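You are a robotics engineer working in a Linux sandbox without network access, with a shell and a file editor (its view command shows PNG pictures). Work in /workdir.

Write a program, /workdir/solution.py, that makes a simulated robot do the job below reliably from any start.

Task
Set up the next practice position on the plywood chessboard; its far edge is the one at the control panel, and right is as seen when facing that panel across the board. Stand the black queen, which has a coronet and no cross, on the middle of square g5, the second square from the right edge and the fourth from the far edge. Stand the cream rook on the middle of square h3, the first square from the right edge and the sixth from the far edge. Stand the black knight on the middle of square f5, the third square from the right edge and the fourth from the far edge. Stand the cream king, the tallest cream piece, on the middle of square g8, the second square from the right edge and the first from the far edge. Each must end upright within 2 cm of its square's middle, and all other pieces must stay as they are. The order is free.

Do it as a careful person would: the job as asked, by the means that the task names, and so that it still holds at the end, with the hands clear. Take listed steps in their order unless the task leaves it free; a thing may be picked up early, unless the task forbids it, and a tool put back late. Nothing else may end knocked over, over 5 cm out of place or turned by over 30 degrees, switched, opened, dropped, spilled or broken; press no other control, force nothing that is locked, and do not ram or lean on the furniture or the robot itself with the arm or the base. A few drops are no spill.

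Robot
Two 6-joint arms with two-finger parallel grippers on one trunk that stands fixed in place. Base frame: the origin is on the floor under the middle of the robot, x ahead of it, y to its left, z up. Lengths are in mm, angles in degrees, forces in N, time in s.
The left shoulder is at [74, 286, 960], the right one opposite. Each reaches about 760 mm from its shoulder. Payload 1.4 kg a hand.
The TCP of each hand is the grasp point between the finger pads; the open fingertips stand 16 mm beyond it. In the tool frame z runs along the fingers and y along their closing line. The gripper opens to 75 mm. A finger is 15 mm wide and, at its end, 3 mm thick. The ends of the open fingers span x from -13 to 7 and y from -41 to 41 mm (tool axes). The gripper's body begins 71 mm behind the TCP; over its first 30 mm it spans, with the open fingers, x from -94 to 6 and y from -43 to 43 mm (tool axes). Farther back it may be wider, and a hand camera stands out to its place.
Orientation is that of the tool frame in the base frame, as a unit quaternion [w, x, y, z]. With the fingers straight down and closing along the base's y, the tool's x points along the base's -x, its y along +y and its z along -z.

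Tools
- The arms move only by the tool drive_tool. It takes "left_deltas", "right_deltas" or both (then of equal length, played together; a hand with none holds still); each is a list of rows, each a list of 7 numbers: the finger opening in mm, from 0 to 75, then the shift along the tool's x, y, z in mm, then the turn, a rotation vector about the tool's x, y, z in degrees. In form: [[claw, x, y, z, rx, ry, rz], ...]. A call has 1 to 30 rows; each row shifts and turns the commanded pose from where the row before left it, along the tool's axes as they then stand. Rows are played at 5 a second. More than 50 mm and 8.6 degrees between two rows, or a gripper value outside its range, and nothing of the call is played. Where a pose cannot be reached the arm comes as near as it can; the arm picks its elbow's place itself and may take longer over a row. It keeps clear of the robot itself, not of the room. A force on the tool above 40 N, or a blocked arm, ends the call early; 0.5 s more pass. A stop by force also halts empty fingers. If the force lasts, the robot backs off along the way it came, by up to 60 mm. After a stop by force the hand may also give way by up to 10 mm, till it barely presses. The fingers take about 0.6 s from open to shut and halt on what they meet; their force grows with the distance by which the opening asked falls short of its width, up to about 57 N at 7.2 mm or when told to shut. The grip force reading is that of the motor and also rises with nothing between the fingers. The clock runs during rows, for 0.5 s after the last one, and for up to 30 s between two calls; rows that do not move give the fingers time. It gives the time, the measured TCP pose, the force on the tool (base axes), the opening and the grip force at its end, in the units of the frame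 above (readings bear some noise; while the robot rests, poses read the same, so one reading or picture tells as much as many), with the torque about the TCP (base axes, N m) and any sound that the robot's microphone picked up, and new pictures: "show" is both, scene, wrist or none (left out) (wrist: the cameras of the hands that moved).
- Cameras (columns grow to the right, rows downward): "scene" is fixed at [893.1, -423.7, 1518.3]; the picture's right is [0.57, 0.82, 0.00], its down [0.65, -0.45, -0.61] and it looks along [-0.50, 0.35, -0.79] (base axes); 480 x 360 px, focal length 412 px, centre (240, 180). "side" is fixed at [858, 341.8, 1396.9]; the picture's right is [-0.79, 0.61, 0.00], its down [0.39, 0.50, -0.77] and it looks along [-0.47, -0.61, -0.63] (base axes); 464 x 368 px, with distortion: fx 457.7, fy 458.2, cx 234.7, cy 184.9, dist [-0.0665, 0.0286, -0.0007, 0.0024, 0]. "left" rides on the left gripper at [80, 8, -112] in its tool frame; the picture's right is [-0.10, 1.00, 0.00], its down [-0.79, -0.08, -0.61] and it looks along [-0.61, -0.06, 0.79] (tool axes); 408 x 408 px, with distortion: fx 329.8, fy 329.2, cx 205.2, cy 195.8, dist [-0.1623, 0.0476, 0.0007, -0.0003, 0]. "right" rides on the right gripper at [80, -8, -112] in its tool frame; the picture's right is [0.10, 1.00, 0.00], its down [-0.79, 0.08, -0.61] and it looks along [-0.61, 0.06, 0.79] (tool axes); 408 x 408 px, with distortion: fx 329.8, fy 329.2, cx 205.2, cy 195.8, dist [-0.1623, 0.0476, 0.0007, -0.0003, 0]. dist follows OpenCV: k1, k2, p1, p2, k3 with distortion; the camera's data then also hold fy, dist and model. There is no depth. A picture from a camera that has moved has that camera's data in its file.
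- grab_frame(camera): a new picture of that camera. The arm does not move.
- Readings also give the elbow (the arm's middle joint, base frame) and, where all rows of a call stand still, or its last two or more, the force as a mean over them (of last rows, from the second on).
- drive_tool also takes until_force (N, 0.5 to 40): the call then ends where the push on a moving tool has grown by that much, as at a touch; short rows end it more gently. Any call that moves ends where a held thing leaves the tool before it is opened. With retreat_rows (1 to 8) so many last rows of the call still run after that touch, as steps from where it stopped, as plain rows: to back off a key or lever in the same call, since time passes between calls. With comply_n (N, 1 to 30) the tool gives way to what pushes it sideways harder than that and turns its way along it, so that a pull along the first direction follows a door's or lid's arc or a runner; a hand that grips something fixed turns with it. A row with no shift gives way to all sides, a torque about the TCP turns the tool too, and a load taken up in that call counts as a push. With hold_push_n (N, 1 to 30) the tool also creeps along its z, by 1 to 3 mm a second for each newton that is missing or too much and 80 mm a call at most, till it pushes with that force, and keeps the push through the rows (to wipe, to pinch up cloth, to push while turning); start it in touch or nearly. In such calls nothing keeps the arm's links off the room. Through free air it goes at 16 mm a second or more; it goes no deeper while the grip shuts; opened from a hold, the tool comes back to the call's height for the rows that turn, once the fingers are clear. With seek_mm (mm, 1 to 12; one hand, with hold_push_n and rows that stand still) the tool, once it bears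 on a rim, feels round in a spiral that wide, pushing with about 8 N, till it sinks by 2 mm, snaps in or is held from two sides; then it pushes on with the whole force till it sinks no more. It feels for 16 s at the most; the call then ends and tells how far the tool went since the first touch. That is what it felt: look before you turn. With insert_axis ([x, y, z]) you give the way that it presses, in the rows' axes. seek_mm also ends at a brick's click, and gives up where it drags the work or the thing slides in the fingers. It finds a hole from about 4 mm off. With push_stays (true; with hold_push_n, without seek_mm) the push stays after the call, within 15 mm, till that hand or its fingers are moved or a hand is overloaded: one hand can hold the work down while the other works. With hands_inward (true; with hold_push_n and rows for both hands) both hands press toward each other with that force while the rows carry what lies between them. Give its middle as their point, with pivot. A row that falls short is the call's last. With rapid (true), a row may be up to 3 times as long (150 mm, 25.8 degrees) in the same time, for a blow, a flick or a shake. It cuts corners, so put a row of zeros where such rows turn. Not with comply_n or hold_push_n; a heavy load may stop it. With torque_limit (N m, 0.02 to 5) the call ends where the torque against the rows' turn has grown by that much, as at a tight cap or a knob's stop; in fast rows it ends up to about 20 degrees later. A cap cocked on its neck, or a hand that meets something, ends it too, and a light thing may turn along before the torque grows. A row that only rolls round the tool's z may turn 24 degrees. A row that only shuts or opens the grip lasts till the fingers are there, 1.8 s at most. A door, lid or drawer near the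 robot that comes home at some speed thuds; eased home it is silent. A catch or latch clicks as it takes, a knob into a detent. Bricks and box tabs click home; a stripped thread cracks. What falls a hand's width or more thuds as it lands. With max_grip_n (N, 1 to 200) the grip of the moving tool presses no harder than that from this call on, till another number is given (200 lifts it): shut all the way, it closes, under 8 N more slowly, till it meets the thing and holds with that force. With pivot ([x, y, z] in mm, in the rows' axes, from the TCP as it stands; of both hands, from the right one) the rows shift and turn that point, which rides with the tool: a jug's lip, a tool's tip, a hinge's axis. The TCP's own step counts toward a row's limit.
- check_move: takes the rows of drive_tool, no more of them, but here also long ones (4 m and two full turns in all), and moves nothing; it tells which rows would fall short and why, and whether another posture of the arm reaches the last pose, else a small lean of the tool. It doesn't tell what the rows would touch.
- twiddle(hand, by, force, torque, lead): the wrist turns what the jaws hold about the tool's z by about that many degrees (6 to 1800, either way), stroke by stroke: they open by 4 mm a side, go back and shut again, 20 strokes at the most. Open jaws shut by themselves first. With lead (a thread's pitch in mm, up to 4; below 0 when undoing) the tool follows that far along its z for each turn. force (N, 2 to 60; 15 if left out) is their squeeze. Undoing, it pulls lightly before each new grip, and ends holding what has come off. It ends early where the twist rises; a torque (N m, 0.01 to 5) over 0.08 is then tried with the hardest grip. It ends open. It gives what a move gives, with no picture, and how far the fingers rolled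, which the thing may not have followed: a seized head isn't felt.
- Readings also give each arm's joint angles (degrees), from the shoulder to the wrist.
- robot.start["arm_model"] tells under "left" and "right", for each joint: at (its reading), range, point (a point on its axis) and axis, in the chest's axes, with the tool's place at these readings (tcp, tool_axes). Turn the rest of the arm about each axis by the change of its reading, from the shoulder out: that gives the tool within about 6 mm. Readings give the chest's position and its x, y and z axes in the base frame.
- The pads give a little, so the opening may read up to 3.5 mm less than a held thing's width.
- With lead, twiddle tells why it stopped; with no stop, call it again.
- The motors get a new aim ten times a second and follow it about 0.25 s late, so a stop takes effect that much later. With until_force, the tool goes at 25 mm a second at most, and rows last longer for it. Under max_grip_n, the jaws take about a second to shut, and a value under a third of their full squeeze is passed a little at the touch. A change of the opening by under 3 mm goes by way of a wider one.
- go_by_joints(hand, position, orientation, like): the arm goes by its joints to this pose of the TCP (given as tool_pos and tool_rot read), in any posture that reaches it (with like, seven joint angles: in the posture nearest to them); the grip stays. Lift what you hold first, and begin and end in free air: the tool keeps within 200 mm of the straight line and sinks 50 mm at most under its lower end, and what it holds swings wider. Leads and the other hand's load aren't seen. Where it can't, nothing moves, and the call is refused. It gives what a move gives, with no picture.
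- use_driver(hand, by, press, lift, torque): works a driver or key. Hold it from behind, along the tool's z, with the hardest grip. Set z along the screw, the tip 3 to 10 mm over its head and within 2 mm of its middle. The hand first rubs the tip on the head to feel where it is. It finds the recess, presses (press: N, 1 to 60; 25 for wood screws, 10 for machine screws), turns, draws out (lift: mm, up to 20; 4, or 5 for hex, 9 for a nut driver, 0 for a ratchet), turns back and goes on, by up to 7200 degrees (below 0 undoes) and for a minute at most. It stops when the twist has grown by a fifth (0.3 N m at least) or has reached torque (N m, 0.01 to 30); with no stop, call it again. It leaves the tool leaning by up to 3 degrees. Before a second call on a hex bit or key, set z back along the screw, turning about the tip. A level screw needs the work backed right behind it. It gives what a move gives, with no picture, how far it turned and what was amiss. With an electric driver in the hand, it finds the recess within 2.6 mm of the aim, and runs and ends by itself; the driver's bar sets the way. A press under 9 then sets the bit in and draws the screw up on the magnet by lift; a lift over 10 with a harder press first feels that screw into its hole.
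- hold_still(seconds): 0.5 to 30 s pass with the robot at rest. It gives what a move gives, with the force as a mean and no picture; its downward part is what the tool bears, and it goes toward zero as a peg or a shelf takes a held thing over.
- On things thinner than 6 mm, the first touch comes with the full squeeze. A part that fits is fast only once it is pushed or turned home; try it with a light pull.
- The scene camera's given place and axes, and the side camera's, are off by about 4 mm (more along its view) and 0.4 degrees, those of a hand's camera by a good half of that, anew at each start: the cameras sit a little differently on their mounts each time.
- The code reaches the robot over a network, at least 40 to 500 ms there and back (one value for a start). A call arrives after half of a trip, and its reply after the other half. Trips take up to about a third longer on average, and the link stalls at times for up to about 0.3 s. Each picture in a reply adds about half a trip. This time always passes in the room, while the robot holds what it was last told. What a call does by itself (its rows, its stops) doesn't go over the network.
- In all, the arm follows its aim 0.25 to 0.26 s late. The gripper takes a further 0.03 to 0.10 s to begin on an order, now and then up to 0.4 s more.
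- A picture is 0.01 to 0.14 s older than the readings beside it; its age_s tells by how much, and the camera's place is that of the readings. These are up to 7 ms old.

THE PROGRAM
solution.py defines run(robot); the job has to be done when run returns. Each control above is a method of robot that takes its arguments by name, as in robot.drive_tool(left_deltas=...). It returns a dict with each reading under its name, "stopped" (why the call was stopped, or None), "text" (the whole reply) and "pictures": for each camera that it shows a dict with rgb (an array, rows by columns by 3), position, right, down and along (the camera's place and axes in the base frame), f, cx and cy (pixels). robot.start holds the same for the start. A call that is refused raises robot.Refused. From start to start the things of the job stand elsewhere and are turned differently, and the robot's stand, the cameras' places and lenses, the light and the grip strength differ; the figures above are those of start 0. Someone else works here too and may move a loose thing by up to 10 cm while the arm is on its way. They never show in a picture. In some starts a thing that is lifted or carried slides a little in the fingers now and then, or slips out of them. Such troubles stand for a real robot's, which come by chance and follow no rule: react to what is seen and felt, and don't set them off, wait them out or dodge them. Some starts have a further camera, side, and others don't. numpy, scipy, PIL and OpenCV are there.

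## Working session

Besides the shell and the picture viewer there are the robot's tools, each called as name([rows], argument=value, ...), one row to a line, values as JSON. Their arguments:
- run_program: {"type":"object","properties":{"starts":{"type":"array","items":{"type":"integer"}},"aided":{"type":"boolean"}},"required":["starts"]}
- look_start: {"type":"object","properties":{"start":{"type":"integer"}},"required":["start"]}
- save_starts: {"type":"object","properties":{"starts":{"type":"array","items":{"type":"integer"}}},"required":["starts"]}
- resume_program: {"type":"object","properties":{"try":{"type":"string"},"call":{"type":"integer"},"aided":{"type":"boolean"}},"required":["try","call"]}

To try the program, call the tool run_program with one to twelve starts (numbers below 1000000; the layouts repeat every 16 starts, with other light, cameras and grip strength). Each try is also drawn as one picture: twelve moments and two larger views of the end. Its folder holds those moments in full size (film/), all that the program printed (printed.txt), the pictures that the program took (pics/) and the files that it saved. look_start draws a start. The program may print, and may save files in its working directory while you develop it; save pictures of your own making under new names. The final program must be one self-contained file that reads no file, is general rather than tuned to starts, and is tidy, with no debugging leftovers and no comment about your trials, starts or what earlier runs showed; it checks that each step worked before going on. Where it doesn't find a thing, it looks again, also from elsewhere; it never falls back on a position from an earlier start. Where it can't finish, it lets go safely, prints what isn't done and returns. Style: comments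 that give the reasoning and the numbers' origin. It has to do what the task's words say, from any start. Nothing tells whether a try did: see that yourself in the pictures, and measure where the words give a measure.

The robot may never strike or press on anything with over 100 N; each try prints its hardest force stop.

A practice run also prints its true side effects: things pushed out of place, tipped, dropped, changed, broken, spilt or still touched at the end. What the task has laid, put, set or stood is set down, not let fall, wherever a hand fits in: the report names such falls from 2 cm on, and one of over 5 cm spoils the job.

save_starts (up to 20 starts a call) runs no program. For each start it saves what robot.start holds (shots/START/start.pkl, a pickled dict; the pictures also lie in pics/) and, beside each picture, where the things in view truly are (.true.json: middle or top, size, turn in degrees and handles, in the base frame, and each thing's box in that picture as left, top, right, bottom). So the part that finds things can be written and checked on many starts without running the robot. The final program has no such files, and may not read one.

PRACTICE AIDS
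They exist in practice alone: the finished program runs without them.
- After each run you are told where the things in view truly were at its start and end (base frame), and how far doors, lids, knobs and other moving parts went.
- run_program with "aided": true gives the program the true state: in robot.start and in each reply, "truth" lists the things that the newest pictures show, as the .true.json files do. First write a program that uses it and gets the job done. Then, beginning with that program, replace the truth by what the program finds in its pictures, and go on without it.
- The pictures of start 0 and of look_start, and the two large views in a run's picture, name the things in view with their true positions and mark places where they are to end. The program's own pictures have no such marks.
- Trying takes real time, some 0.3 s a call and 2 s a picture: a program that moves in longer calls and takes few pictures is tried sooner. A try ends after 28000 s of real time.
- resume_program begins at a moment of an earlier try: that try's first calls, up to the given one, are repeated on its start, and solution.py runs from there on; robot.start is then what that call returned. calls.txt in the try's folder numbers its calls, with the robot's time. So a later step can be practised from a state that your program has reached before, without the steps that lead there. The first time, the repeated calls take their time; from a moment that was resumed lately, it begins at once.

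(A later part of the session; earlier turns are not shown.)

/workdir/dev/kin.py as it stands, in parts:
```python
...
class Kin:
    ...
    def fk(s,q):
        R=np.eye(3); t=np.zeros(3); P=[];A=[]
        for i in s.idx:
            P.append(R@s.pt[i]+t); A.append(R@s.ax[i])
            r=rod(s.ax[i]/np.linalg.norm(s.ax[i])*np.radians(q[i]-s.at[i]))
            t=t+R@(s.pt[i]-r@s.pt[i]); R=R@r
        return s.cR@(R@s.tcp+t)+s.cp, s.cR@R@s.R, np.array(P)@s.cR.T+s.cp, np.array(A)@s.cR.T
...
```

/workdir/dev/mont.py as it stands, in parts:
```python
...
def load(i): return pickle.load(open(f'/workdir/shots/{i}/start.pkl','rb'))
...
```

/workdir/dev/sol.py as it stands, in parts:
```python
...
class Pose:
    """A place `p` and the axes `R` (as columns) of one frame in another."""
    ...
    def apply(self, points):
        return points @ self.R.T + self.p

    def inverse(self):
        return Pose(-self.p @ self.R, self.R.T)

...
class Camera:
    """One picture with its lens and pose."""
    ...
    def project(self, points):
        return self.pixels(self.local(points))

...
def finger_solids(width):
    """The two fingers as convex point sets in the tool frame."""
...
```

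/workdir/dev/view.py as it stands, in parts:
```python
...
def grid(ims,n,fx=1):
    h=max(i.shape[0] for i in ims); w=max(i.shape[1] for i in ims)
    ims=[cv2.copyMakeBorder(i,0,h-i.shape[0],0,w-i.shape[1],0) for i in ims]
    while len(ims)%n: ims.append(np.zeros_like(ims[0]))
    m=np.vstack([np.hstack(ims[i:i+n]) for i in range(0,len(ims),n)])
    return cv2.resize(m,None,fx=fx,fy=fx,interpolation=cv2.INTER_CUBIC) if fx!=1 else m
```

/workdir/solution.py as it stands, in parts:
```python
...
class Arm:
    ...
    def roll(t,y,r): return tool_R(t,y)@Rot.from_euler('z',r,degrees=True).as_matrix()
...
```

```bash
cd /workdir; cat parts/20_pieces.py parts/30_hand.py; cat dev/kin.py dev/build.py dev/t4.py
```

```text
# ---------------------------------------------------------------- pieces

# The set's turned outlines as (height, radius), measured in close pictures.
PROFILES = {
    "pawn": [(0, 12.5), (5, 12.5), (8, 9.5), (12, 7.5), (16, 4.6), (24, 3.2), (25, 7.2), (27, 7.2),
             (29, 3.6), (33, 6), (37, 6.9), (41, 5.5), (44, 1.5)],
    "rook": [(0, 14), (6, 14), (9, 11), (12, 10.5), (14, 8.5), (36, 7), (38, 8.7), (53, 9.7)],
    "knight": [(0, 14.5), (6, 14.5), (10, 11.5)],
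    "bishop": [(0, 14), (7, 14), (10, 10), (13, 9.5), (16, 7), (22, 4.8), (33, 3.5), (35, 9.5), (37, 9.5),
               (39, 5), (43, 6.5), (48, 7), (53, 5.5), (60, 2), (63, 3.1), (66, 1.5)],
    "queen": [(0, 16), (7, 16), (11, 11.5), (14, 11), (19, 7.5), (26, 5.2), (43, 4), (45, 10.5), (47, 10.5),
              (52, 5.3), (58, 5.6), (67, 9), (69, 8.5), (71, 2.5), (76, 2)],
    "king": [(0, 16.5), (8, 16.5), (12, 12), (15, 11.5), (21, 7.5), (29, 5.3), (47, 4.3), (49, 11), (51, 11),
             (56, 5.6), (62, 6), (70, 8.7), (72, 8), (75, 2.5), (79, 3.5), (83, 3.5), (86, 2)],
    "can": [(0, 30), (6, 33), (106, 33), (120, 27)],
}
CHESSMEN = ("pawn", "rook", "knight", "bishop", "queen", "king")
# The knight's flat neck and head, facing +x: (height, back, front, half thickness).
HORSE = [(9, -13, 14, 7.5), (17, -15, 15, 7.5), (31, -15, 5, 7), (34, -14.5, 15, 6.5), (42, -13, 17, 6),
         (51, -8, 8, 5), (59, -2, 2, 4)]


def build_slabs(kind):
    """A piece as a stack of convex slabs, each given by points on its rim."""
    angles = np.linspace(0, 2 * np.pi, 16, endpoint=False)
    rings = [np.c_[r * np.cos(angles), r * np.sin(angles), np.full(16, z)] for z, r in PROFILES[kind]]
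    slabs = [np.r_[low, high] for low, high in zip(rings, rings[1:])]
    if kind == "knight":
        rings = [np.tile([(x, y, z) for x in (back, front) for y in (-half, half)], (4, 1))
                 for z, back, front, half in HORSE]
        slabs += [np.r_[low, high] for low, high in zip(rings, rings[1:])]
    return np.array(slabs, float)


SLABS = {kind: build_slabs(kind) for kind in PROFILES}


class Piece:
    """A thing on or near the board; its pose has its origin under its foot."""

    def __init__(self, colour, kind, pose):
        self.colour, self.kind, self.pose = colour, kind, pose
        self.height = SLABS[kind][..., 2].max()
        self.radius = PROFILES[kind][0][1]
        self.middle = pose.apply(UP * self.height / 2)
        self.upright = pose.R[2, 2] > 0.94
        self.outlines = {}

    def __str__(self):
        return f"{self.colour} {self.kind}"

    def at(self, pose):
        return Piece(self.colour, self.kind, pose)

    def points(self):
        return self.pose.apply(SLABS[self.kind])

    def outline(self, view):
        """(corner, coverage of the pixels from there on) in a view, or None."""
        if view.number not in self.outlines:
            self.outlines[view.number] = draw_outline(view.camera, self.points())
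        return self.outlines[view.number]


def draw_outline(camera, slabs):
    local = camera.local(slabs)
    if local[..., 2].min() < 25:
        return None
    uv = camera.pixels(local)
    low, high = np.floor(uv.min((0, 1))).astype(int) - 1, np.ceil(uv.max((0, 1))).astype(int) + 2
    if (high < 0).any() or (low >= camera.shape[::-1]).any():
        return None
    # Drawn three times as fine and averaged, for edges finer than a pixel.
    fine = np.zeros(tuple(3 * (high - low)[::-1]), np.uint8)
    for slab in np.rint(((uv - low) * 3 + 1) * 16).astype(np.int32):
        cv2.fillConvexPoly(fine, cv2.convexHull(slab), 255, shift=4)
    return low, cv2.resize(fine, tuple(high - low), interpolation=cv2.INTER_AREA).astype(np.float32) / 255


def overlap(corner_a, shape_a, corner_b, shape_b):
    """Slices into two image patches for the part they share, or None."""
    left, top = max(corner_a[0], corner_b[0]), max(corner_a[1], corner_b[1])
    right = min(corner_a[0] + shape_a[1], corner_b[0] + shape_b[1])
    bottom = min(corner_a[1] + shape_a[0], corner_b[1] + shape_b[0])
    if left >= right or top >= bottom:
        return None
    return [np.s_[top - c[1]:bottom - c[1], left - c[0]:right - c[0]] for c in (corner_a, corner_b)]


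def soft_step(value, middle, width):
    return np.clip(0.5 + (value - middle) / width, 0, 1).astype(np.float32)


class View:
    """A picture with its true pose, and for each pixel how much more it looks
    like a black or a cream piece than like bare wood (-1 to 1).

    Only pixels with the deck behind them count: against the dark table a black
    piece does not show. `hidden` marks what the robot or the panel covers."""

    numbers = itertools.count()

    def __init__(self, camera, hidden):
        self.camera, self.number = camera, next(View.numbers)
        ground = camera.ground(np.dstack(np.mgrid[:camera.shape[0], :camera.shape[1]][::-1]), DECK_Z)
        self.valid = (np.abs(ground).max(-1) < HALF_DECK - 6) & ~hidden
        self.evidence = {colour: np.zeros(camera.shape, np.float32) for colour in ("black", "cream")}
        if self.valid.sum() < 2000:
            self.valid[:] = False
            return
        # The median takes out the holes. Light and tint drift over the board, so
        # bare wood is described by smooth fits that disregard what stands out.
        grey = np.log(cv2.medianBlur(brightness(camera.rgb), 3) + 3)
        yellow = cv2.medianBlur(yellowness(camera.rgb), 3)
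        x, y = (ground / HALF_DECK).clip(-1, 1).transpose(2, 0, 1)
        terms = np.dstack([np.ones_like(x), x, y, x * x, x * y, y * y])
        bare = self.valid & (grey > np.percentile(grey[self.valid], 80) - 0.6)
        shade = grey - smooth_fit(terms, grey, bare, 0.12)
        bare = self.valid & (shade > -0.45)
        on_field = (np.abs(ground).max(-1) < HALF_FIELD)
        tint = yellow - smooth_fit(np.dstack([terms, on_field]), yellow, bare, 0.025)
        # Black pieces have about a quarter of the wood's brightness, shadows over half.
        black = soft_step(-shade, 0.72, 0.4)
        cream = soft_step(tint, 0.08, 0.1) * (1 - black)
        wood = 1 - black - cream
        self.evidence = {"black": (black - wood) * self.valid, "cream": (cream - wood) * self.valid}

    def distance(self, piece):
        return np.linalg.norm(piece.middle - self.camera.pose.p)

    def pixel_worth(self, piece):
        """Square mm of a piece per pixel, counted less in coarse pictures."""
        size = self.distance(piece) / self.camera.focal[0]
        return size ** 2 * min(1.0, 0.8 / size)

    def gain(self, piece, others, corner, shape):
        """For a patch of pixels: how much better each is explained if `piece`
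        covers it, and whether it could be seen there, given the other pieces."""
        own, behind, free = (np.zeros(shape, np.float32) for _ in range(3))
        shared = overlap(corner, shape, (0, 0), self.camera.shape)
        if shared is None:
            return own, free
        own[shared[0]], free[shared[0]] = self.evidence[piece.colour][shared[1]], self.valid[shared[1]]
        near = [(other, other.outline(self)) for other in others]
        near = [(self.distance(other), other, overlap(corner, shape, drawn[0], drawn[1].shape), drawn[1])
                for other, drawn in near if drawn and overlap(corner, shape, drawn[0], drawn[1].shape)]
        depth = self.distance(piece)
        for distance, other, (here, there), cover in sorted(near, key=lambda item: -item[0]):
            if distance < depth or other.colour not in self.evidence:
                free[here] *= 1 - cover[there]
            else:
                theirs = np.zeros(shape, np.float32)
                theirs[shared[0]] = self.evidence[other.colour][shared[1]]
                behind[here] += cover[there] * (theirs[here] - behind[here])
        return (own - behind) * free, free

    def support(self, piece, others):
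        """(gain, visible area) of a piece in this view, in square mm."""
        drawn = piece.outline(self)
        if drawn is None:
            return np.zeros(2)
        maps = self.gain(piece, others, drawn[0], drawn[1].shape)
        return np.array([(m * drawn[1]).sum() for m in maps]) * self.pixel_worth(piece)


def smooth_fit(terms, values, use, scale):
    """Robust least-squares fit of an image by some terms, over the pixels `use`."""
    rows, target = terms[use][::7], values[use][::7]
    weight, ridge = np.ones(len(rows)), 1e-4 * len(rows) * np.diag([0.0] + [1.0] * (rows.shape[1] - 1))
    for _ in range(8):
        factors = np.linalg.solve((rows.T * weight) @ rows + ridge, (rows.T * weight) @ target)
        weight = 1 / (1 + ((target - rows @ factors) / scale) ** 2)
    return terms @ factors


def support(piece, others, views):
    return sum(view.support(piece, others) for view in views)


def slide_to_fit(piece, others, views, reach, axes=np.eye(3)[:2]):
    """Shift a piece by up to `reach` along `axes` to where it explains most.

    Over a few mm an outline only shifts in the picture, so one correlation for
    each view rates all the places. Returns the gain and the shifted piece."""
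    steps = np.linspace(-reach, reach, 21)
    shifts = np.array(list(itertools.product(steps, repeat=len(axes)))) @ axes
    total = -1e-3 * (shifts ** 2).sum(1)
    for view in views:
        drawn = piece.outline(view)
        if drawn is not None:
            centre = piece.pose.apply(UP * piece.height / 3)
            moves = view.camera.project(centre + shifts) - view.camera.project(centre)
            margin = min(int(np.abs(moves).max()) + 2, 60)
            gain, _ = view.gain(piece, others, drawn[0] - margin, tuple(np.add(drawn[1].shape, 2 * margin)))
            rating = cv2.matchTemplate(gain, drawn[1], cv2.TM_CCORR)
            total = total + sample(rating, moves + margin) * view.pixel_worth(piece)
    return total.max(), piece.at(piece.pose.shifted(shifts[total.argmax()]))


def refine(piece, others, views, identify):
    """Best place for an upright piece and, with `identify`, its best kind."""
    headings = range(0, 360, 30)
    trials = [piece]
    if identify:
        trials = [Piece(piece.colour, kind, Pose(piece.pose.p, about_z(heading)))
                  for kind in CHESSMEN for heading in (headings if kind == "knight" else [0])]
        trials = sorted(trials, key=lambda trial: -support(trial, others, views)[0])[:4]
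    piece = max((slide_to_fit(trial, others, views, 7) for trial in trials), key=lambda fit: fit[0])[1]
    if piece.kind == "knight":
        piece = max((piece.at(piece.pose.nudged(np.radians([0, 0, by, 0, 0, 0]))) for by in (0, -8, 8, -16, 16)),
                    key=lambda trial: support(trial, others, views)[0])
    return slide_to_fit(piece, others, views, 2.5)[1]


def unexplained(pieces, views):
    """Places where several views show a piece's colour that no known piece
    accounts for, as (strength, colour, place), the strongest first."""
    cell = 3.0
    plan = np.dstack(np.meshgrid(*[np.arange(-HALF_DECK + 10, HALF_DECK - 10, cell)] * 2, indexing="ij"))
    column = np.array([np.dstack([plan, np.full(plan.shape[:2], z)]) for z in (3, 9, 17, 28)])
    totals, seen = {"black": 0.0, "cream": 0.0}, 0.0
    for view in views:
        free = view.valid.astype(np.float32)
        for drawn in filter(None, (piece.outline(view) for piece in pieces)):
            shared = overlap((0, 0), free.shape, drawn[0], drawn[1].shape)
            if shared:
                free[shared[0]] *= 1 - drawn[1][shared[1]]
        uv = view.camera.project(column)
        seen = seen + sample(free, uv).mean(0)
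        for colour in totals:
            # Bare wood in one view outweighs the colour in another, which may belong to a neighbour.
            left = view.evidence[colour] * free
            totals[colour] = totals[colour] + sample(np.minimum(left, 2 * left), uv).mean(0)
    found = []
    for colour, total in totals.items():
        strength = ndimage.gaussian_filter(total / (seen + 1), 0.7)
        peaks = (strength == ndimage.maximum_filter(strength, 7)) & (strength > 0.15) & (seen > 1)
        found += [(s, colour, np.r_[xy, 0.0]) for s, xy in zip(strength[peaks], plan[peaks])]
    return sorted(found, key=lambda item: -item[0])


def is_real(piece, others, views):
    """A piece must explain a good part of its outline, seen from two sides."""
    seen = np.array([view.support(piece, others) for view in views])
    gain, area = seen.sum(0)
    return gain > 0.22 * area and gain > 200 and (seen[:, 0] > 40).sum() >= 2


def crowded(piece, others):
    return any(other.upright and np.linalg.norm(piece.pose.p - other.pose.p) < piece.radius + other.radius - 4
               for other in others)


def map_pieces(known, views):
    """The pieces that explain the views, starting from those known before."""
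    pieces = list(known)
    for _ in range(4):
        changed = False
        for _, colour, place in unexplained(pieces, views):
            piece = Piece(colour, "pawn", Pose(place))
            if not crowded(piece, pieces) and support(piece, pieces, views)[0] > 0:
                piece = refine(piece, pieces, views, True)
                if not crowded(piece, pieces) and is_real(piece, pieces, views):
                    pieces.append(piece)
                    changed = True
        for old in [piece for piece in pieces if piece.kind in CHESSMEN]:
            pieces.remove(old)
            gain, area = support(old, pieces, views)
            new = old if area < 300 else refine(old, pieces, views, changed or gain < 0.5 * area)
            # What these views hardly show stays as it was known.
            if area < 300 or is_real(new, pieces, views):
                pieces.append(new)
            changed |= new not in pieces or new.kind != old.kind
        if not changed:
            break
    return pieces
# ---------------------------------------------------------------- the hand's shape

# Sections of a finger as (tool z, lowest tool x, thickness). The side that faces
# the camera is flat at x = 7; the rest was triangulated in the hand's pictures.
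FINGER = [(16, -8, 3), (0, -13, 5), (-12, -20, 7), (-35, -40, 16), (-54, -65, 24), (-74, -94, 24)]
FINGER_FLAT = 7.0


def finger_solids(width):
    """The two fingers as convex point sets in the tool frame."""
    solids = []
    for side in (-1, 1):
        rings = [box_corners((x, side * width / 2, z), (FINGER_FLAT, side * (width / 2 + thick), z))
                 for z, x, thick in FINGER]
        solids += [np.r_[a, b] for a, b in zip(rings, rings[1:])]
    return solids


def hand_solids(width):
    """Fingers, their racks, the gripper's body and the wrist, in the tool frame."""
    rack = max(45.0, width / 2 + 24)
    return finger_solids(width) + [box_corners((-94, -rack, -101), (7, rack, -62)),
                                   box_corners((-78, -34, -190), (-10, 34, -101))]
import numpy as np
from scipy.spatial.transform import Rotation as Rot
from scipy.optimize import least_squares
def rod(v):
    import cv2
    return cv2.Rodrigues(np.asarray(v,float))[0]
class Kin:
    def __init__(s,start,hand):
        m=start['arm_model'][hand]
        s.at=np.array(m['at']); s.rng=np.array(m['range']); s.pt=np.array(m['point']); s.ax=np.array(m['axis'])
        s.tcp=np.array(m['tcp']); s.R=np.array(m['tool_axes']).T
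        s.cp=np.array(start['chest position']); s.cR=np.array(start['chest axes']).T
        s.idx=[i for i in range(7) if np.linalg.norm(s.ax[i])>0.5]
    def fk(s,q):
        R=np.eye(3); t=np.zeros(3); P=[];A=[]
        for i in s.idx:
            P.append(R@s.pt[i]+t); A.append(R@s.ax[i])
            r=rod(s.ax[i]/np.linalg.norm(s.ax[i])*np.radians(q[i]-s.at[i]))
            t=t+R@(s.pt[i]-r@s.pt[i]); R=R@r
        return s.cR@(R@s.tcp+t)+s.cp, s.cR@R@s.R, np.array(P)@s.cR.T+s.cp, np.array(A)@s.cR.T
    def ik(s,p,R,q0=None,it=60):
        q=np.array(s.at if q0 is None else q0,float)
        for _ in range(it):
            pp,RR,P,A=s.fk(q)
            e=np.r_[p-pp,200*Rot.from_matrix(R@RR.T).as_rotvec()]
            if np.linalg.norm(e)<0.2: break
            J=np.vstack([np.cross(A,pp-P).T,200*A.T])
            d=np.degrees(np.linalg.solve(J.T@J+100*np.eye(6),J.T@e))
            d*=min(1,20/abs(d).max())
            q[s.idx]+=d; q=np.clip(q,s.rng[:,0],s.rng[:,1])
        return q,np.linalg.norm(e)
def tool_R(tilt,yaw):
    R0=np.diag([-1.,1,-1])
    return Rot.from_euler('z',yaw,degrees=True).as_matrix()@Rot.from_euler('y',-tilt,degrees=True).as_matrix()@R0
import glob,sys
src=''.join(open(f).read().rstrip('\n')+'\n\n\n' for f in sorted(glob.glob('/workdir/parts/*.py'))).rstrip('\n')+'\n'
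open('/workdir/dev/sol.py','w').write(src)
if len(sys.argv)>1:
    extra=''.join('\n\n'+open(f).read() for f in sys.argv[1:] if f!='final')
    open('/workdir/solution.py','w').write(src+extra)
import sys,time,pickle; sys.path.insert(0,'/workdir/dev')
from sol import *; from cam import board_centre; from view import grid
np.set_printoptions(precision=1,suppress=True,linewidth=200)
def overlay(v,pieces,ev=False):
    im=(255*(v.camera.rgb[:,:,::-1]/255.)**0.7).astype(np.uint8).copy()
    if ev: im=(np.dstack([v.evidence['black'],v.evidence['cream'],v.evidence['cream']]).clip(0,1)*200+v.valid[...,None]*50).astype(np.uint8)
    for p in pieces:
        d=p.outline(v)
        if d: cv2.drawContours(im,cv2.findContours((d[1]>0.5).astype(np.uint8),cv2.RETR_LIST,cv2.CHAIN_APPROX_NONE)[0],-1,(0,0,255) if p.colour=='black' else (255,80,0),1,offset=tuple(int(x) for x in d[0]))
    return im
def getviews(run,n=8):
    st,log=pickle.load(open(run+'/log.pkl','rb')); o0=board_centre(st['truth']); B=Pose(o0); views=[]
    for name in ('scene','side'):
        c=Camera(st['pictures'][name]); c=c.at(B.inverse()@c.pose); sc,tw,_=register(c,spread(.5,6),6000); c=c.at(c.pose.nudged(tw))
        views.append(View(c,c.covered_by([box_corners(*f) for f in FIXTURES[:1]],1)))
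    for o in [o for o in log if 'right' in o.get('pictures',{})][:n]:
        c=Camera(o['pictures']['right']); T=Pose(o['right_tool_pos'],Rotation.from_quat(np.roll(o['right_tool_rot'],-1)).as_matrix())
        hid=c.covered_by([T.apply(s) for s in hand_solids(o['right_width'])],9)
        c=c.at(B.inverse()@c.pose); sc,tw,_=register(c,spread(3,7),30000); c=c.at(c.pose.nudged(tw)); print('%.0f'%sc,end=' ')
        views.append(View(c,hid))
    return st,o0,views
def sq(p): return 'hgfedcba'[int(np.clip((p[0]+216)//54,0,7))]+str(8-int((p[1]+216)//54))
if __name__=='__main__':
    st,o0,views=getviews(sys.argv[1])
    t=time.time(); ps=map_pieces([],views); print('time',time.time()-t,len(ps))
    T=[t for t in st['truth'] if t['name'].split()[0] in('white','black')]
    for p in sorted(ps,key=lambda p:tuple(np.round(p.pose.p[:2]/54-.5))):
        g,a=support(p,[q for q in ps if q is not p],views)
        m=[t for t in T if np.linalg.norm(np.array(t['centre'][:2])-o0[:2]-p.pose.p[:2])<15]
        print(sq(p.pose.p),p,p.pose.p[:2],'%.2f %d'%(g/a,a),*([m[0]['name'],p.pose.p[:2]+o0[:2]-m[0]['centre'][:2]] if m else []),*([round(np.degrees(turn_vector(p.pose.R))[2]),m[0]['yaw'] if m else ''] if p.kind=='knight' else []))
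    cv2.imwrite('/workdir/v/a.png',grid([overlay(views[i],ps,e) for e in (0,1) for i in (0,1,3,8)],4))
```

```bash
cd /workdir; export OMP_NUM_THREADS=1; python3 dev/build.py; for r in runs/004_start2 runs/004_start5 runs/004_start23; do python3 dev/t4.py $r; done; cat dev/explore_base.py; cat solution.py | tail -40
```

```text
44 40 41 47 40 48 46 62 time 4.306632995605469 28
h8 cream rook [-189.8 -180.1] 0.75 4255 white rook [ 0.2 -0.1]
h2 black pawn [-185.6  134.7] 0.77 1042 black pawn [ 1.4 -0.3]
h1 cream knight [-188.4  190.7] 0.78 3608 white knight [ 0.6 -0.3] 134 142.0
g7 cream pawn [-133.5 -137.6] 0.70 4038 white pawn [0.5 0.4]
g4 black pawn [-132.1   22.3] 0.82 4380 black pawn [-0.1  0.3]
g3 black knight [-125.3  107. ] 0.73 5169 black knight [1.6 0. ] 120 134.0
f8 cream bishop [ -80.9 -190.7] 0.68 4151
f7 cream pawn [ -80.2 -133. ] 0.61 3966
f4 cream pawn [-82.5  26.2] 0.59 3422
f2 black pawn [-77.6 132.4] 0.74 1992
e8 cream king [ -30.1 -167.9] 0.58 6562 white king [-0.1  0.1]
e5 black queen [-29.6 -22. ] 0.79 6684 black queen [0.4 0. ]
e3 cream pawn [-23.2  74.9] 0.76 3263
e2 black pawn [-26.6 133.1] 0.72 2036
e1 black rook [-34.7 184.8] 0.76 1987
d8 cream queen [  21.1 -194.2] 0.65 4166
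d7 cream pawn [  28.5 -136. ] 0.53 2613
d5 black bishop [ 38.2 -31.7] 0.80 3717
d2 black pawn [ 31.1 137.5] 0.67 1743
c8 cream bishop [  81.1 -190.7] 0.65 2538
c7 cream pawn [  81.6 -134.4] 0.56 1802
c6 cream knight [ 82.5 -80.2] 0.76 5306 -120 
c4 black rook [81.6 34.3] 0.75 3559
c3 black pawn [85.1 77. ] 0.66 1535
c2 black pawn [ 83. 137.] 0.61 633
b7 cream pawn [ 135.6 -133.7] 0.35 759
b1 black king [137.2 191.5] 0.69 821
a2 black pawn [188. 137.] 0.63 881
38 38 38 46 37 44 41 57 time 5.600737571716309 27
h8 cream rook [-182.4 -199.7] 0.74 3827 white rook [0.6 0.3]
h2 black pawn [-187.  134.] 0.72 1631 black pawn [ 0. -1.]
h1 cream knight [-187.9  190.7] 0.79 3482 white knight [ 1.1 -0.3] 142 142.0
g7 cream pawn [-133.5 -137.6] 0.68 4454 white pawn [0.5 0.4]
g4 black pawn [-132.1   22.3] 0.81 4376 black pawn [-0.1  0.3]
g3 black knight [-132.8   96.2] 0.80 5595 black knight [0.2 2.2] 82 -101.0
f8 cream bishop [ -80.9 -190.7] 0.72 4116
f7 cream pawn [ -80.4 -132.8] 0.56 4233
f4 cream pawn [-82.5  26.9] 0.61 3837
f2 black pawn [-77.6 132.4] 0.71 2323
e7 cream king [ -29.8 -159.6] 0.56 6811 white king [0.2 0.4]
e6 black queen [-17.6 -58.7] 0.77 6952 black queen [0.4 0.3]
e3 cream pawn [-23.4  74.7] 0.73 3424
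e2 black pawn [-26.6 133.1] 0.71 2709
e1 black rook [-35.4 183.6] 0.78 2390
d8 cream queen [  22.1 -194.2] 0.62 3761
d7 cream pawn [  29. -136.] 0.46 2895
d5 black bishop [ 38.2 -31.7] 0.85 3711
d2 black pawn [ 31.1 137.5] 0.66 1683
c8 cream bishop [  82.  -190.7] 0.73 2030
c7 cream pawn [  82.3 -134.4] 0.57 1367
c6 cream knight [ 82.7 -80.2] 0.70 5567 -104 
c4 black rook [81.6 34.3] 0.74 4129
c3 black pawn [84.4 77.7] 0.66 1514
c2 black pawn [ 82.1 136.1] 0.66 1146
b1 black queen [139.4 192.5] 0.80 551
a2 black pawn [188. 137.] 0.57 611
39 33 34 40 33 42 38 55 time 5.251985549926758 27
h8 cream rook [-183.1 -174.8] 0.69 4265 white rook [-0.1  0.2]
h2 black pawn [-186.3  135.4] 0.74 1734 black pawn [0.7 0.4]
h1 cream knight [-188.4  190.5] 0.77 2902 white knight [ 0.6 -0.5] 142 142.0
g7 cream pawn [-133.5 -137.6] 0.67 4877 white pawn [0.5 0.4]
g4 black pawn [-132.1   22.3] 0.81 3953 black pawn [-0.1  0.3]
g3 black knight [-140.9   67.6] 0.80 5909 black knight [0.1 1.6] -90 -83.0
f8 cream bishop [ -80.6 -191.2] 0.68 4149
f7 cream pawn [ -80.4 -132.8] 0.65 4330
f4 cream pawn [-82.5  26.2] 0.61 4277
f2 black pawn [-77.6 133.1] 0.74 2128
e8 cream king [ -28.9 -192.6] 0.60 6056 white king [0.1 0.4]
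e6 black queen [-41.4 -58. ] 0.80 6907 black queen [0.6 0. ]
e3 cream pawn [-23.4  74.9] 0.74 3203
e2 black pawn [-26.6 132.4] 0.69 2227
e1 black rook [-35.4 183.4] 0.74 1708
d8 cream queen [  21.6 -194.2] 0.61 4040
d7 cream pawn [  27.6 -136. ] 0.50 2894
d5 black bishop [ 38.2 -31.7] 0.81 4195
d2 black pawn [ 31.1 137.5] 0.65 1708
c8 cream knight [  83.8 -192.1] 0.53 2264 158 
c7 cream pawn [  81.6 -134.4] 0.47 1589
c6 cream knight [ 82.5 -80.1] 0.72 5259 -112 
c4 black rook [81.6 34.3] 0.71 3754
c3 black pawn [86. 77.] 0.65 1139
c2 black pawn [ 82.1 136.8] 0.60 1462
b7 cream pawn [ 134.2 -134.4] 0.34 891
b1 black king [137. 191.] 0.74 1446
import numpy as np, pickle
from scipy.spatial.transform import Rotation as Rot
def q2R(q): return Rot.from_quat([q[1],q[2],q[3],q[0]]).as_matrix()
def tool_R(tilt,yaw):
    return Rot.from_euler('z',yaw,degrees=True).as_matrix()@Rot.from_euler('y',-tilt,degrees=True).as_matrix()@np.diag([-1.,1,-1])
class Arm:
    def __init__(s,robot,hand):
        s.r=robot; s.h=hand; s.p=np.array(robot.start[hand+'_tool_pos']); s.R=q2R(robot.start[hand+'_tool_rot']); s.w=75; s.log=[]
    def go(s,p,R,w=None,step=30,show='none',hold=0,**kw):
        p=np.array(p,float)
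        if w is not None: s.w=w
        rv=Rot.from_matrix(s.R.T@R).as_rotvec()
        n=max(1,int(np.ceil(max(np.linalg.norm(p-s.p)/step,np.degrees(np.linalg.norm(rv))/6))))
        rows=[]; Rk=s.R
        for i in range(n):
            rows.append([s.w,*(Rk.T@(p-s.p)/n),*np.degrees(rv/n)]); Rk=Rk@Rot.from_rotvec(rv/n).as_matrix()
        rows+= [[s.w,0,0,0,0,0,0]]*hold
        rows=[[float(x) for x in r] for r in rows]
        o=s.r.drive_tool(**{s.h+'_deltas':rows},show=show,**kw)
        s.p=p; s.R=R
        e=Rot.from_matrix(q2R(o[s.h+'_tool_rot'])@R.T).as_rotvec()
        print('t',o['t'],'cmd',p.round(1),'err',(np.array(o[s.h+'_tool_pos'])-p).round(1),np.degrees(e).round(1),'F',o[s.h+'_ft_force'],'q',o[s.h+'_joint angles'],'w',o[s.h+'_width'],o['stopped'])
        o=dict(o); o['cmd']=(p,R); s.log.append(o)
        return o
        e=Rot.from_matrix(q2R(o[s.h+'_tool_rot'])@R.T).as_rotvec()
        print('t',o['t'],'cmd',p.round(1),'err',(np.array(o[s.h+'_tool_pos'])-p).round(1),np.degrees(e).round(1),'F',o[s.h+'_ft_force'],'q',o[s.h+'_joint angles'],'w',o[s.h+'_width'],o['stopped'])
        o=dict(o); o['cmd']=(p,R); s.log.append(o)
        return o
def run(robot):
    a=Arm(robot,'right'); k=Kin(robot.start,'right')
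    last=[robot.start]
    def go(p,R,**kw):
        o=last[0]; a.p=np.array(o['right_tool_pos']); a.R=q2R(o['right_tool_rot'])
        q,e=k.ik(np.array(p,float),R,o['right_joint angles'])
        if e>1: print('unreachable',p,e); return
        last[0]=a.go(p,R,**kw); print('   ik',q.round(1))
        if 'out of reach' in last[0]['text']: print('OUT OF REACH')
    def roll(t,y,r): return tool_R(t,y)@Rot.from_euler('z',r,degrees=True).as_matrix()
    T={t['name']:np.array(t.get('centre',t.get('top'))) for t in robot.start['truth']}
    oy=T['square g five'][1]+127
    def P(x,y,z): return (x,y+oy,z)
    go(P(440,-200,975),tool_R(8,10),show='wrist',hold=2)
    if abs(robot.start['pictures']['scene']['position'][0]-893.1)<0.1:
        for d in ([0,0,0],[0,0,1],[0,0,-1],[1,0,0],[-1,0,0],[0,1,0],[0,-1,0]):
            print('steps',d)
            for i in range(8): last[0]=a.go(a.p+d,a.R)
    go(P(500,-270,935),tool_R(10,0),show='wrist',hold=2)
    go(P(500,-270,935),tool_R(10,45),show='wrist',hold=2)
    go(P(480,-100,935),tool_R(16,10),show='wrist',hold=2)
    go(P(460,-120,935),tool_R(10,-40),show='wrist',hold=2)
    go(P(600,-170,950),roll(33,10,0),show='wrist',hold=2)
    go(P(620,-170,950),roll(36,10,80),show='wrist',hold=2)
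    go(P(600,-170,950),roll(33,10,0))
    go(P(620,-200,950),roll(36,10,-80),show='wrist',hold=2)
    go(P(600,-200,950),roll(33,10,0))
    go(T['white rook']*[1,1,0]+[-15,0,900],tool_R(20,5),w=45,show='both',hold=2)
    go(T['white king']*[1,1,0]+[-45,5,935],tool_R(50,0),show='wrist',hold=2)
    go(T['white king']*[1,1,0]+[-15,5,915],tool_R(50,0),show='both',hold=2)
    go(T['black queen']*[1,1,0]+[-45,-10,925],tool_R(57,12),show='wrist',hold=2)
    go(T['black queen']*[1,1,0]+[-15,-4,910],tool_R(57,12),show='both',hold=2)
    go(T['black knight']*[1,1,0]+[-35,-15,915],tool_R(45,25),show='wrist',hold=2)
    go(T['black knight']*[1,1,0]+[-10,-5,895],tool_R(45,25),show='both',hold=2)
    go(P(440,-200,975),tool_R(8,10),w=75,show='both',hold=2)
    pickle.dump((dict(robot.start),a.log),open('log.pkl','wb'))
```

View /workdir/start0/pics/000_scene.png

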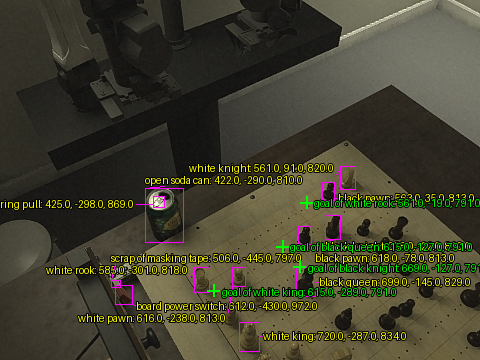

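```bash
cd /workdir; export OMP_NUM_THREADS=1; cat > dev/t5.py <<'E'
import sys,pickle; sys.path.insert(0,'/workdir/dev')
import numpy as np
from kin import *
np.set_printoptions(precision=2,suppress=True,linewidth=200)
def q2R(q): return Rot.from_quat(np.roll(q,-1)).as_matrix()
def ik(k,p,R,q):
    q=np.array(q,float)
    for _ in range(30):
        pp,RR,P,A=k.fk(q)
        e=np.r_[p-pp,200*Rot.from_matrix(R@RR.T).as_rotvec()]
        J=np.vstack([np.cross(A,pp-P).T,200*A.T])
        q[k.idx]+=np.degrees(np.linalg.solve(J.T@J+10*np.eye(6),J.T@e))
    return q
for run in sys.argv[1:]:
    st,log=pickle.load(open(run+'/log.pkl','rb')); k=Kin(st,'right'); prev=np.array(st['right_joint angles'])
    print(run)
    for o in log:
        qr=ik(k,np.array(o['right_tool_pos']),q2R(o['right_tool_rot']),o['right_joint angles']); qc=ik(k,*o['cmd'],qr)
        print(' '.join('%6.1f'%x for x in (qr-prev)[k.idx]),'|',' '.join('%5.2f'%x for x in (qc-qr)[k.idx]),'|',' '.join('%5.1f'%x for x in np.array(o['right_tool_pos'])-o['cmd'][0])); prev=qr
print(st['arm_model']['right'])
E
python3 dev/t5.py runs/004_start2 runs/004_start5; python3 dev/t5.py runs/003_start0 | head -45
```

```text
runs/004_start2
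  -1.3   23.1  -17.8  -12.9   -0.0  -11.3 | -0.20 -0.05  0.71 -0.83 -0.03 -0.20 |  -1.0   1.3   2.8
 -10.4   12.6  -10.1   -4.8   -0.0   -0.3 |  0.08 -0.02 -0.07  0.31 -0.10 -0.03 |   1.0  -0.9  -0.5
   1.1    0.0    0.1    3.2   -6.8  -43.2 |  0.26 -0.24  0.05  0.14 -0.06 -0.15 |   0.5  -2.1  -1.5
  21.6   -6.1   11.1  -13.3    9.4   54.6 | -0.38  0.47 -1.90  0.86  0.38  0.45 |  -5.3   2.0  -5.3
  -3.6   -0.0   -2.2   11.5    6.1   47.1 | -0.16  0.22  0.33 -0.16 -0.06 -0.05 |   0.5   1.2   3.0
  -8.3    8.3  -13.4  -22.1   -8.8  -56.9 |  0.07  0.82  0.13 -0.71 -0.49 -0.56 |  -2.0  -2.0   7.1
  -5.5   -2.4   13.7  -12.8   -4.0   74.2 | -0.08 -1.87  0.99 -0.17  0.14  0.68 |   2.1   1.1 -11.8
   5.1    2.5  -13.7   12.0    3.1  -74.3 |  0.49  0.75  0.15  0.10  0.47 -0.43 |   1.4  -2.8   8.0
   1.9   -6.2   19.0  -14.0    1.5  -79.3 | -0.24 -0.58 -0.32  0.05 -0.39 -0.11 |  -1.5   1.0  -7.3
  -4.7    5.0  -17.5   13.6   -2.6   75.3 | -0.20  0.90  0.42 -0.14 -0.30  0.66 |   1.0   0.6  10.5
  -8.8   -0.4   11.8    3.0   -0.8   -2.4 | -0.02  0.35 -1.89  1.46  0.35 -0.89 |  -2.1   2.0  -5.7
   2.0    4.0   -5.1  -28.7    1.6    5.7 |  0.39  0.58  0.02 -1.07  0.63  0.73 |  -3.3  -2.8   3.3
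   0.6   10.5  -13.7    1.8    0.4    0.6 | -0.09  0.03  0.32  0.57  0.30  0.14 |   3.0   1.7   4.2
  11.8   -8.9   21.1  -16.4    0.5    0.6 |  0.07 -2.51  2.26 -1.64 -0.35 -0.33 |   2.5  -1.1 -15.1
   0.1    3.9   -9.0    0.9   -0.2   -0.0 |  0.06  2.55 -1.39  1.12 -0.16 -0.26 |   0.2  -0.9  21.4
  14.5   -7.5   10.7   12.2    0.5    0.3 | -0.55 -1.78  0.01  0.53  0.12 -0.19 |  -2.3   5.6 -16.1
  -0.9    4.9   -9.8    2.7    0.0   -0.2 |  0.19  1.25  0.43 -0.78 -0.01 -0.11 |   1.1  -1.7  13.9
 -16.7  -18.0    7.3   50.4    0.3   -2.2 |  0.15 -2.17  0.43 -0.05 -0.26  0.16 |   2.0  -1.6 -12.0
runs/004_start5
   6.1   26.7  -28.6   -5.9    1.0   -3.3 |  0.33  0.86 -0.88 -0.14  0.02 -0.35 |  -3.5  -2.9   1.9
 -10.0   12.1  -10.3   -3.9   -0.1   -1.3 | -0.38 -1.05  2.08 -1.16  0.11  0.18 |   2.5   3.3   1.4
   0.9   -0.2    2.4    0.1   -6.6  -42.8 |  0.04 -0.98 -0.18  0.97 -0.36 -0.23 |   2.9  -1.0  -8.0
  20.5   -2.7    1.3   -7.3    9.5   53.5 | -0.01  1.68 -1.06  0.19  0.77  0.70 |  -3.4   0.4   8.0
  -2.5    1.1   -0.7   10.9    5.9   48.1 | -0.49 -0.26  0.58 -0.03 -0.53 -0.26 |   1.1   2.9   0.5
  -9.2    6.6  -10.3  -23.5   -6.5  -58.7 |  0.08  0.36 -0.53 -0.67 -0.81 -0.51 |  -3.6  -3.7  -0.8
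  -5.3   -5.0   16.8  -14.7   -4.1   74.5 | -0.04 -1.81  1.09 -0.22  0.28  0.46 |   2.2   1.5 -10.8
   4.8    4.0  -16.5   13.1    2.4  -74.8 |  0.51  1.41 -0.90  0.95  0.86 -0.24 |   1.4  -2.0   9.3
   2.1   -5.4   18.6  -13.2    2.4  -79.3 | -0.20 -1.23  0.38 -0.54 -0.52  0.09 |  -0.9   0.2 -10.0
  -4.6    3.6  -15.0   11.8   -2.8   75.8 | -0.37  1.00 -0.45  0.61 -0.53  0.48 |   0.6   1.8   7.5
 -11.4   -0.8   10.7    4.1   -2.8   -4.2 |  0.30  0.28 -0.65  0.64  0.23 -0.67 |   0.1  -1.4  -0.5
   5.4    2.8   -2.0  -29.8    5.1    6.9 |  0.05  0.61 -0.12 -1.17  0.68  0.47 |  -4.1   0.7   2.3
  -0.1   10.9  -14.5    2.0    0.6    0.2 | -0.13 -0.23  0.63  0.43 -0.09  0.07 |   3.2   1.4   3.1
   6.9   -7.0   17.4  -15.4   -3.4   -2.0 |  0.02 -1.68  1.13 -0.69 -0.54 -1.05 |   1.2  -0.7 -12.0
  -0.1    6.0  -12.2    3.1   -0.6   -1.2 |  0.05  2.18 -1.43  1.05  0.07  0.13 |   0.0  -0.5  17.3
  16.9   -9.6   14.6   10.9    2.1    2.2 |  0.08 -1.73 -0.29  0.01  0.77  0.68 |  -2.9  -0.6 -19.2
  -0.1    4.6   -9.6    1.3    0.7    0.4 | -0.13  2.09 -1.13  0.76 -0.13  0.01 |  -0.2   1.1  16.0
 -13.7  -18.3    7.6   50.5   -1.5    2.6 | -0.22 -1.80  0.71 -0.07 -0.32 -0.44 |   2.4   1.6  -8.8
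{'at': [8.12, 2.68, 0.0, 96.04, 81.32, 89.6, 8.1], 'range': [[-148.0, 173.0], [-88.0, 118.0], [0.0, 0.0], [2.0, 175.0], [-88.0, 88.0], [2.0, 178.0], [-118.0, 118.0]], 'point': [[60.0, -300.0, -40.9], [79.8, -297.1, 0.0], [79.8, -297.1, 0.0], [92.0, -295.4, 263.7], [340.7, -259.9, 285.9], [379.8, -254.4, 211.8], [340.6, -259.7, 176.6]], 'axis': [[0.0, 0.0, 1.0], [-0.1413, 0.99, 0.0], [0.0, 0.0, 0.0], [-0.1413, 0.99, 0.0], [-0.1413, 0.99, 0.0], [-0.99, -0.1413, 0.0008], [-0.0018, 0.0069, -1.0]], 'slides': [False, False, False, False, False, False, False], 'tcp': [296.4, -258.8, 45.7], 'tool_axes': [[-1.0, -0.0003, 0.0018], [-0.0003, 1.0, 0.0069], [-0.0018, 0.0069, -1.0]]}
runs/003_start0
   6.2   26.3  -28.2   -6.2    0.8   -3.7 | -0.01  1.00 -1.09  0.07  0.21 -0.24 |  -4.1  -0.2   1.9
   0.0    0.0   -0.0    0.0    0.0    0.0 | -0.02  0.97 -1.04  0.05  0.21 -0.25 |  -4.0  -0.1   1.9
   0.0    0.0   -0.0    0.0    0.0    0.0 | -0.02  0.97 -1.04  0.05  0.21 -0.25 |  -4.0  -0.1   1.9
   0.0    0.0    0.0    0.0    0.0    0.0 | -0.02  0.97 -1.04  0.05  0.21 -0.25 |  -4.0  -0.1   1.9
   0.0    0.0   -0.0    0.0    0.0    0.0 | -0.03  0.93 -0.99  0.03  0.21 -0.26 |  -3.9   0.0   1.9
  -0.0   -0.1    0.2   -0.2   -0.1   -0.0 |  0.01  1.08 -1.18  0.21  0.31 -0.23 |  -3.9   0.0   2.0
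   0.0    0.0    0.0    0.0    0.0    0.0 |  0.01  1.08 -1.18  0.21  0.31 -0.23 |  -3.9   0.0   2.0
  -0.0    0.0   -0.0    0.0   -0.0   -0.0 |  0.02  1.05 -1.14  0.20  0.31 -0.23 |  -3.8   0.0   2.0
   0.0    0.0    0.0    0.0    0.0    0.0 |  0.02  1.05 -1.14  0.20  0.31 -0.23 |  -3.8   0.0   2.0
  -0.0    0.0   -0.3    0.1    0.0   -0.0 |  0.05  1.05 -1.09  0.37  0.27 -0.19 |  -2.8  -0.1   2.2
   0.0    0.0   -0.0    0.0    0.0    0.0 |  0.04  1.08 -1.33  0.59  0.27 -0.21 |  -2.8   0.0   1.3
  -0.1    0.3   -0.9    0.3   -0.1   -0.1 |  0.11  0.79 -0.71  0.50  0.36 -0.14 |  -0.8   0.2   2.1
  -0.0    0.1   -0.3    0.2   -0.0   -0.0 |  0.11  0.77 -0.73  0.54  0.36 -0.14 |  -0.7   0.2   1.9
  -0.0   -0.0   -0.2    0.1    0.0   -0.0 |  0.16  0.84 -0.81  0.66  0.34 -0.09 |  -0.4  -0.1   2.0
   0.1    0.2   -0.6    0.5   -0.0   -0.1 |  0.09  0.67 -0.48  0.40  0.36 -0.04 |  -0.4   0.4   2.3
  -0.0    0.0   -0.3    0.2   -0.0   -0.0 |  0.10  0.68 -0.52  0.43  0.36 -0.02 |  -0.4   0.3   2.2
   0.1   -0.1    0.2   -0.1    0.1    0.2 |  0.03  0.86 -1.06  0.77  0.23 -0.21 |  -1.0   0.4   1.0
  -0.0    0.2   -0.2    0.1   -0.0    0.0 |  0.03  0.64 -0.60  0.41  0.25 -0.21 |  -0.8   0.5   1.6
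   0.0    0.0   -0.0    0.0    0.0    0.0 |  0.02  0.59 -0.29  0.15  0.25 -0.22 |  -0.8   0.6   2.6
  -0.1    0.0    0.0   -0.2   -0.1   -0.1 |  0.11  0.54 -0.03  0.07  0.36 -0.14 |  -0.1   0.4   3.4
  -0.0   -0.0    0.2   -0.2    0.0   -0.0 |  0.12  0.53  0.11  0.07  0.34 -0.12 |   0.4   0.4   3.9
   0.1    0.0    0.1    0.0   -0.0    0.1 |  0.06  0.45  0.34 -0.21  0.35 -0.19 |   0.0   0.8   4.4
   0.0   -0.2    0.8   -0.5    0.1    0.0 |  0.03  0.57 -0.21  0.09  0.25 -0.21 |  -0.7   0.5   2.8
   0.0    0.1    0.1   -0.1   -0.0    0.0 |  0.00  0.41 -0.04 -0.03  0.27 -0.24 |  -0.6   0.8   2.5
  -0.0    0.0    0.0   -0.0   -0.0   -0.0 |  0.05  0.37  0.23 -0.26  0.27 -0.19 |  -0.5   0.5   3.4
  -0.0   -0.0    0.1   -0.0    0.1    0.1 |  0.02  0.64 -0.23 -0.09  0.15 -0.33 |  -1.5   0.2   3.2
  -0.1    0.2   -0.1   -0.1   -0.2   -0.1 |  0.11  0.68 -0.58  0.12  0.29 -0.24 |  -1.8  -0.2   2.0
   0.1    0.2   -0.3    0.1   -0.0   -0.1 | -0.03  0.78 -0.68  0.13  0.29 -0.16 |  -2.4   0.6   2.2
  -0.0    0.3   -0.5   -0.1    0.0    0.1 | -0.04  0.73 -0.61  0.33  0.24 -0.28 |  -1.3   0.9   2.2
  -0.0    0.1   -0.2   -0.1    0.0   -0.0 | -0.03  0.85 -0.84  0.55  0.22 -0.27 |  -1.2   0.8   2.0
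   0.0    0.3   -0.5    0.1    0.0    0.0 | -0.09  0.77 -0.77  0.56  0.22 -0.33 |  -1.0   1.3   1.8
  -0.1    0.3   -0.5    0.2   -0.0   -0.1 | -0.04  0.79 -0.71  0.48  0.22 -0.28 |  -1.0   0.9   2.2
   0.0    0.2   -0.4    0.2   -0.0   -0.1 | -0.11  0.82 -0.71  0.46  0.22 -0.22 |  -1.2   1.3   2.4
  -0.0   -0.1    0.2   -0.2    0.0   -0.0 | -0.07  0.68 -0.47  0.47  0.21 -0.18 |  -0.2   1.2   2.5
   0.0   -0.0    0.0   -0.0    0.0    0.0 | -0.06  0.42 -0.06  0.32  0.21 -0.18 |   0.7   1.4   2.5
   0.0   -0.0    0.0    0.0    0.0    0.0 | -0.05  0.17  0.35  0.16  0.21 -0.16 |   1.6   1.5   2.6
  -0.0   -0.1    0.6   -0.1   -0.1   -0.0 |  0.04 -0.03  0.17  0.09  0.30 -0.09 |   0.8   0.9   0.5
   0.1   -0.1    0.9   -0.3    0.2    0.1 | -0.00 -0.22 -0.32  0.27  0.14 -0.12 |  -0.1   0.5  -2.8
   0.0    0.0   -0.0    0.0   -0.0   -0.1 |  0.03 -0.49  0.12  0.10  0.15  0.02 |   0.9   0.5  -2.7
   0.0   -0.1    0.4    0.1   -0.1    0.0 |  0.03 -0.61  0.16 -0.15  0.21  0.02 |   0.0   0.4  -3.3
   0.0   -0.3    0.7   -0.4    0.0    0.0 |  0.02 -0.61 -0.10  0.10  0.21  0.01 |   0.1   0.5  -4.4
   0.1    0.0    0.0   -0.0    0.0   -0.0 |  0.09 -0.54 -0.22  0.16  0.23  0.19 |   0.0  -0.1  -4.5
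   0.2    0.0   -0.0    0.0    0.0    0.2 |  0.07 -0.47 -0.31  0.18  0.23  0.17 |  -0.3   0.0  -4.4
   0.0    0.0   -0.0    0.0    0.0    0.0 |  0.19 -0.41 -0.40  0.21  0.24  0.29 |  -0.3  -0.9  -4.4
```

```bash
cd /workdir; export OMP_NUM_THREADS=1; cat > dev/t6.py <<'E'
import sys,time,pickle; sys.path.insert(0,'/workdir/dev')
from sol import *; from view import grid
ims=[]
for run in ['runs/003_start0','runs/004_start2','runs/004_start5','runs/004_start23']:
    st,log=pickle.load(open(run+'/log.pkl','rb'))
    L=[o for o in log if 'right' in o.get('pictures',{})][:8]
    mx=np.percentile([o['pictures']['right']['rgb'] for o in L],80,axis=0)
    o=L[0]; c=Camera(o['pictures']['right']); T=Pose(o['right_tool_pos'],Rotation.from_quat(np.roll(o['right_tool_rot'],-1)).as_matrix())
    print([x['right_width'] for x in L]); m=T.inverse()@c.pose; print(m.p.round(1))
    im=cv2.resize((255*(mx[:,:,::-1]/255.)**0.6).astype(np.uint8),None,fx=2,fy=2,interpolation=cv2.INTER_CUBIC)
    for s in finger_solids(o['right_width']):
        uv=c.project(T.apply(s)); cv2.polylines(im,[cv2.convexHull(np.rint(uv*2+.5).astype(np.int32))],True,(0,0,255),1)
    ims.append(im[380:])
cv2.imwrite('v/a.png',grid(ims,2))
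E
python3 dev/t6.py; cat dev/view.py
```

```text
[75.0, 75.0, 75.0, 75.0, 75.0, 75.0, 75.0, 75.0]
[  79.1   -8.4 -111.5]
[75.0, 75.0, 75.0, 75.0, 75.0, 75.0, 75.0, 75.0]
[  80.    -7.9 -111.8]
[75.0, 75.0, 75.0, 75.0, 75.0, 75.0, 75.0, 75.0]
[  79.5   -7.6 -111.7]
[75.0, 75.0, 75.0, 75.0, 75.0, 75.0, 75.0, 75.0]
[  79.3   -8.2 -111.6]
import pickle,sys,numpy as np,cv2
def grid(ims,n,fx=1):
    h=max(i.shape[0] for i in ims); w=max(i.shape[1] for i in ims)
    ims=[cv2.copyMakeBorder(i,0,h-i.shape[0],0,w-i.shape[1],0) for i in ims]
    while len(ims)%n: ims.append(np.zeros_like(ims[0]))
    m=np.vstack([np.hstack(ims[i:i+n]) for i in range(0,len(ims),n)])
    return cv2.resize(m,None,fx=fx,fy=fx,interpolation=cv2.INTER_CUBIC) if fx!=1 else m
```

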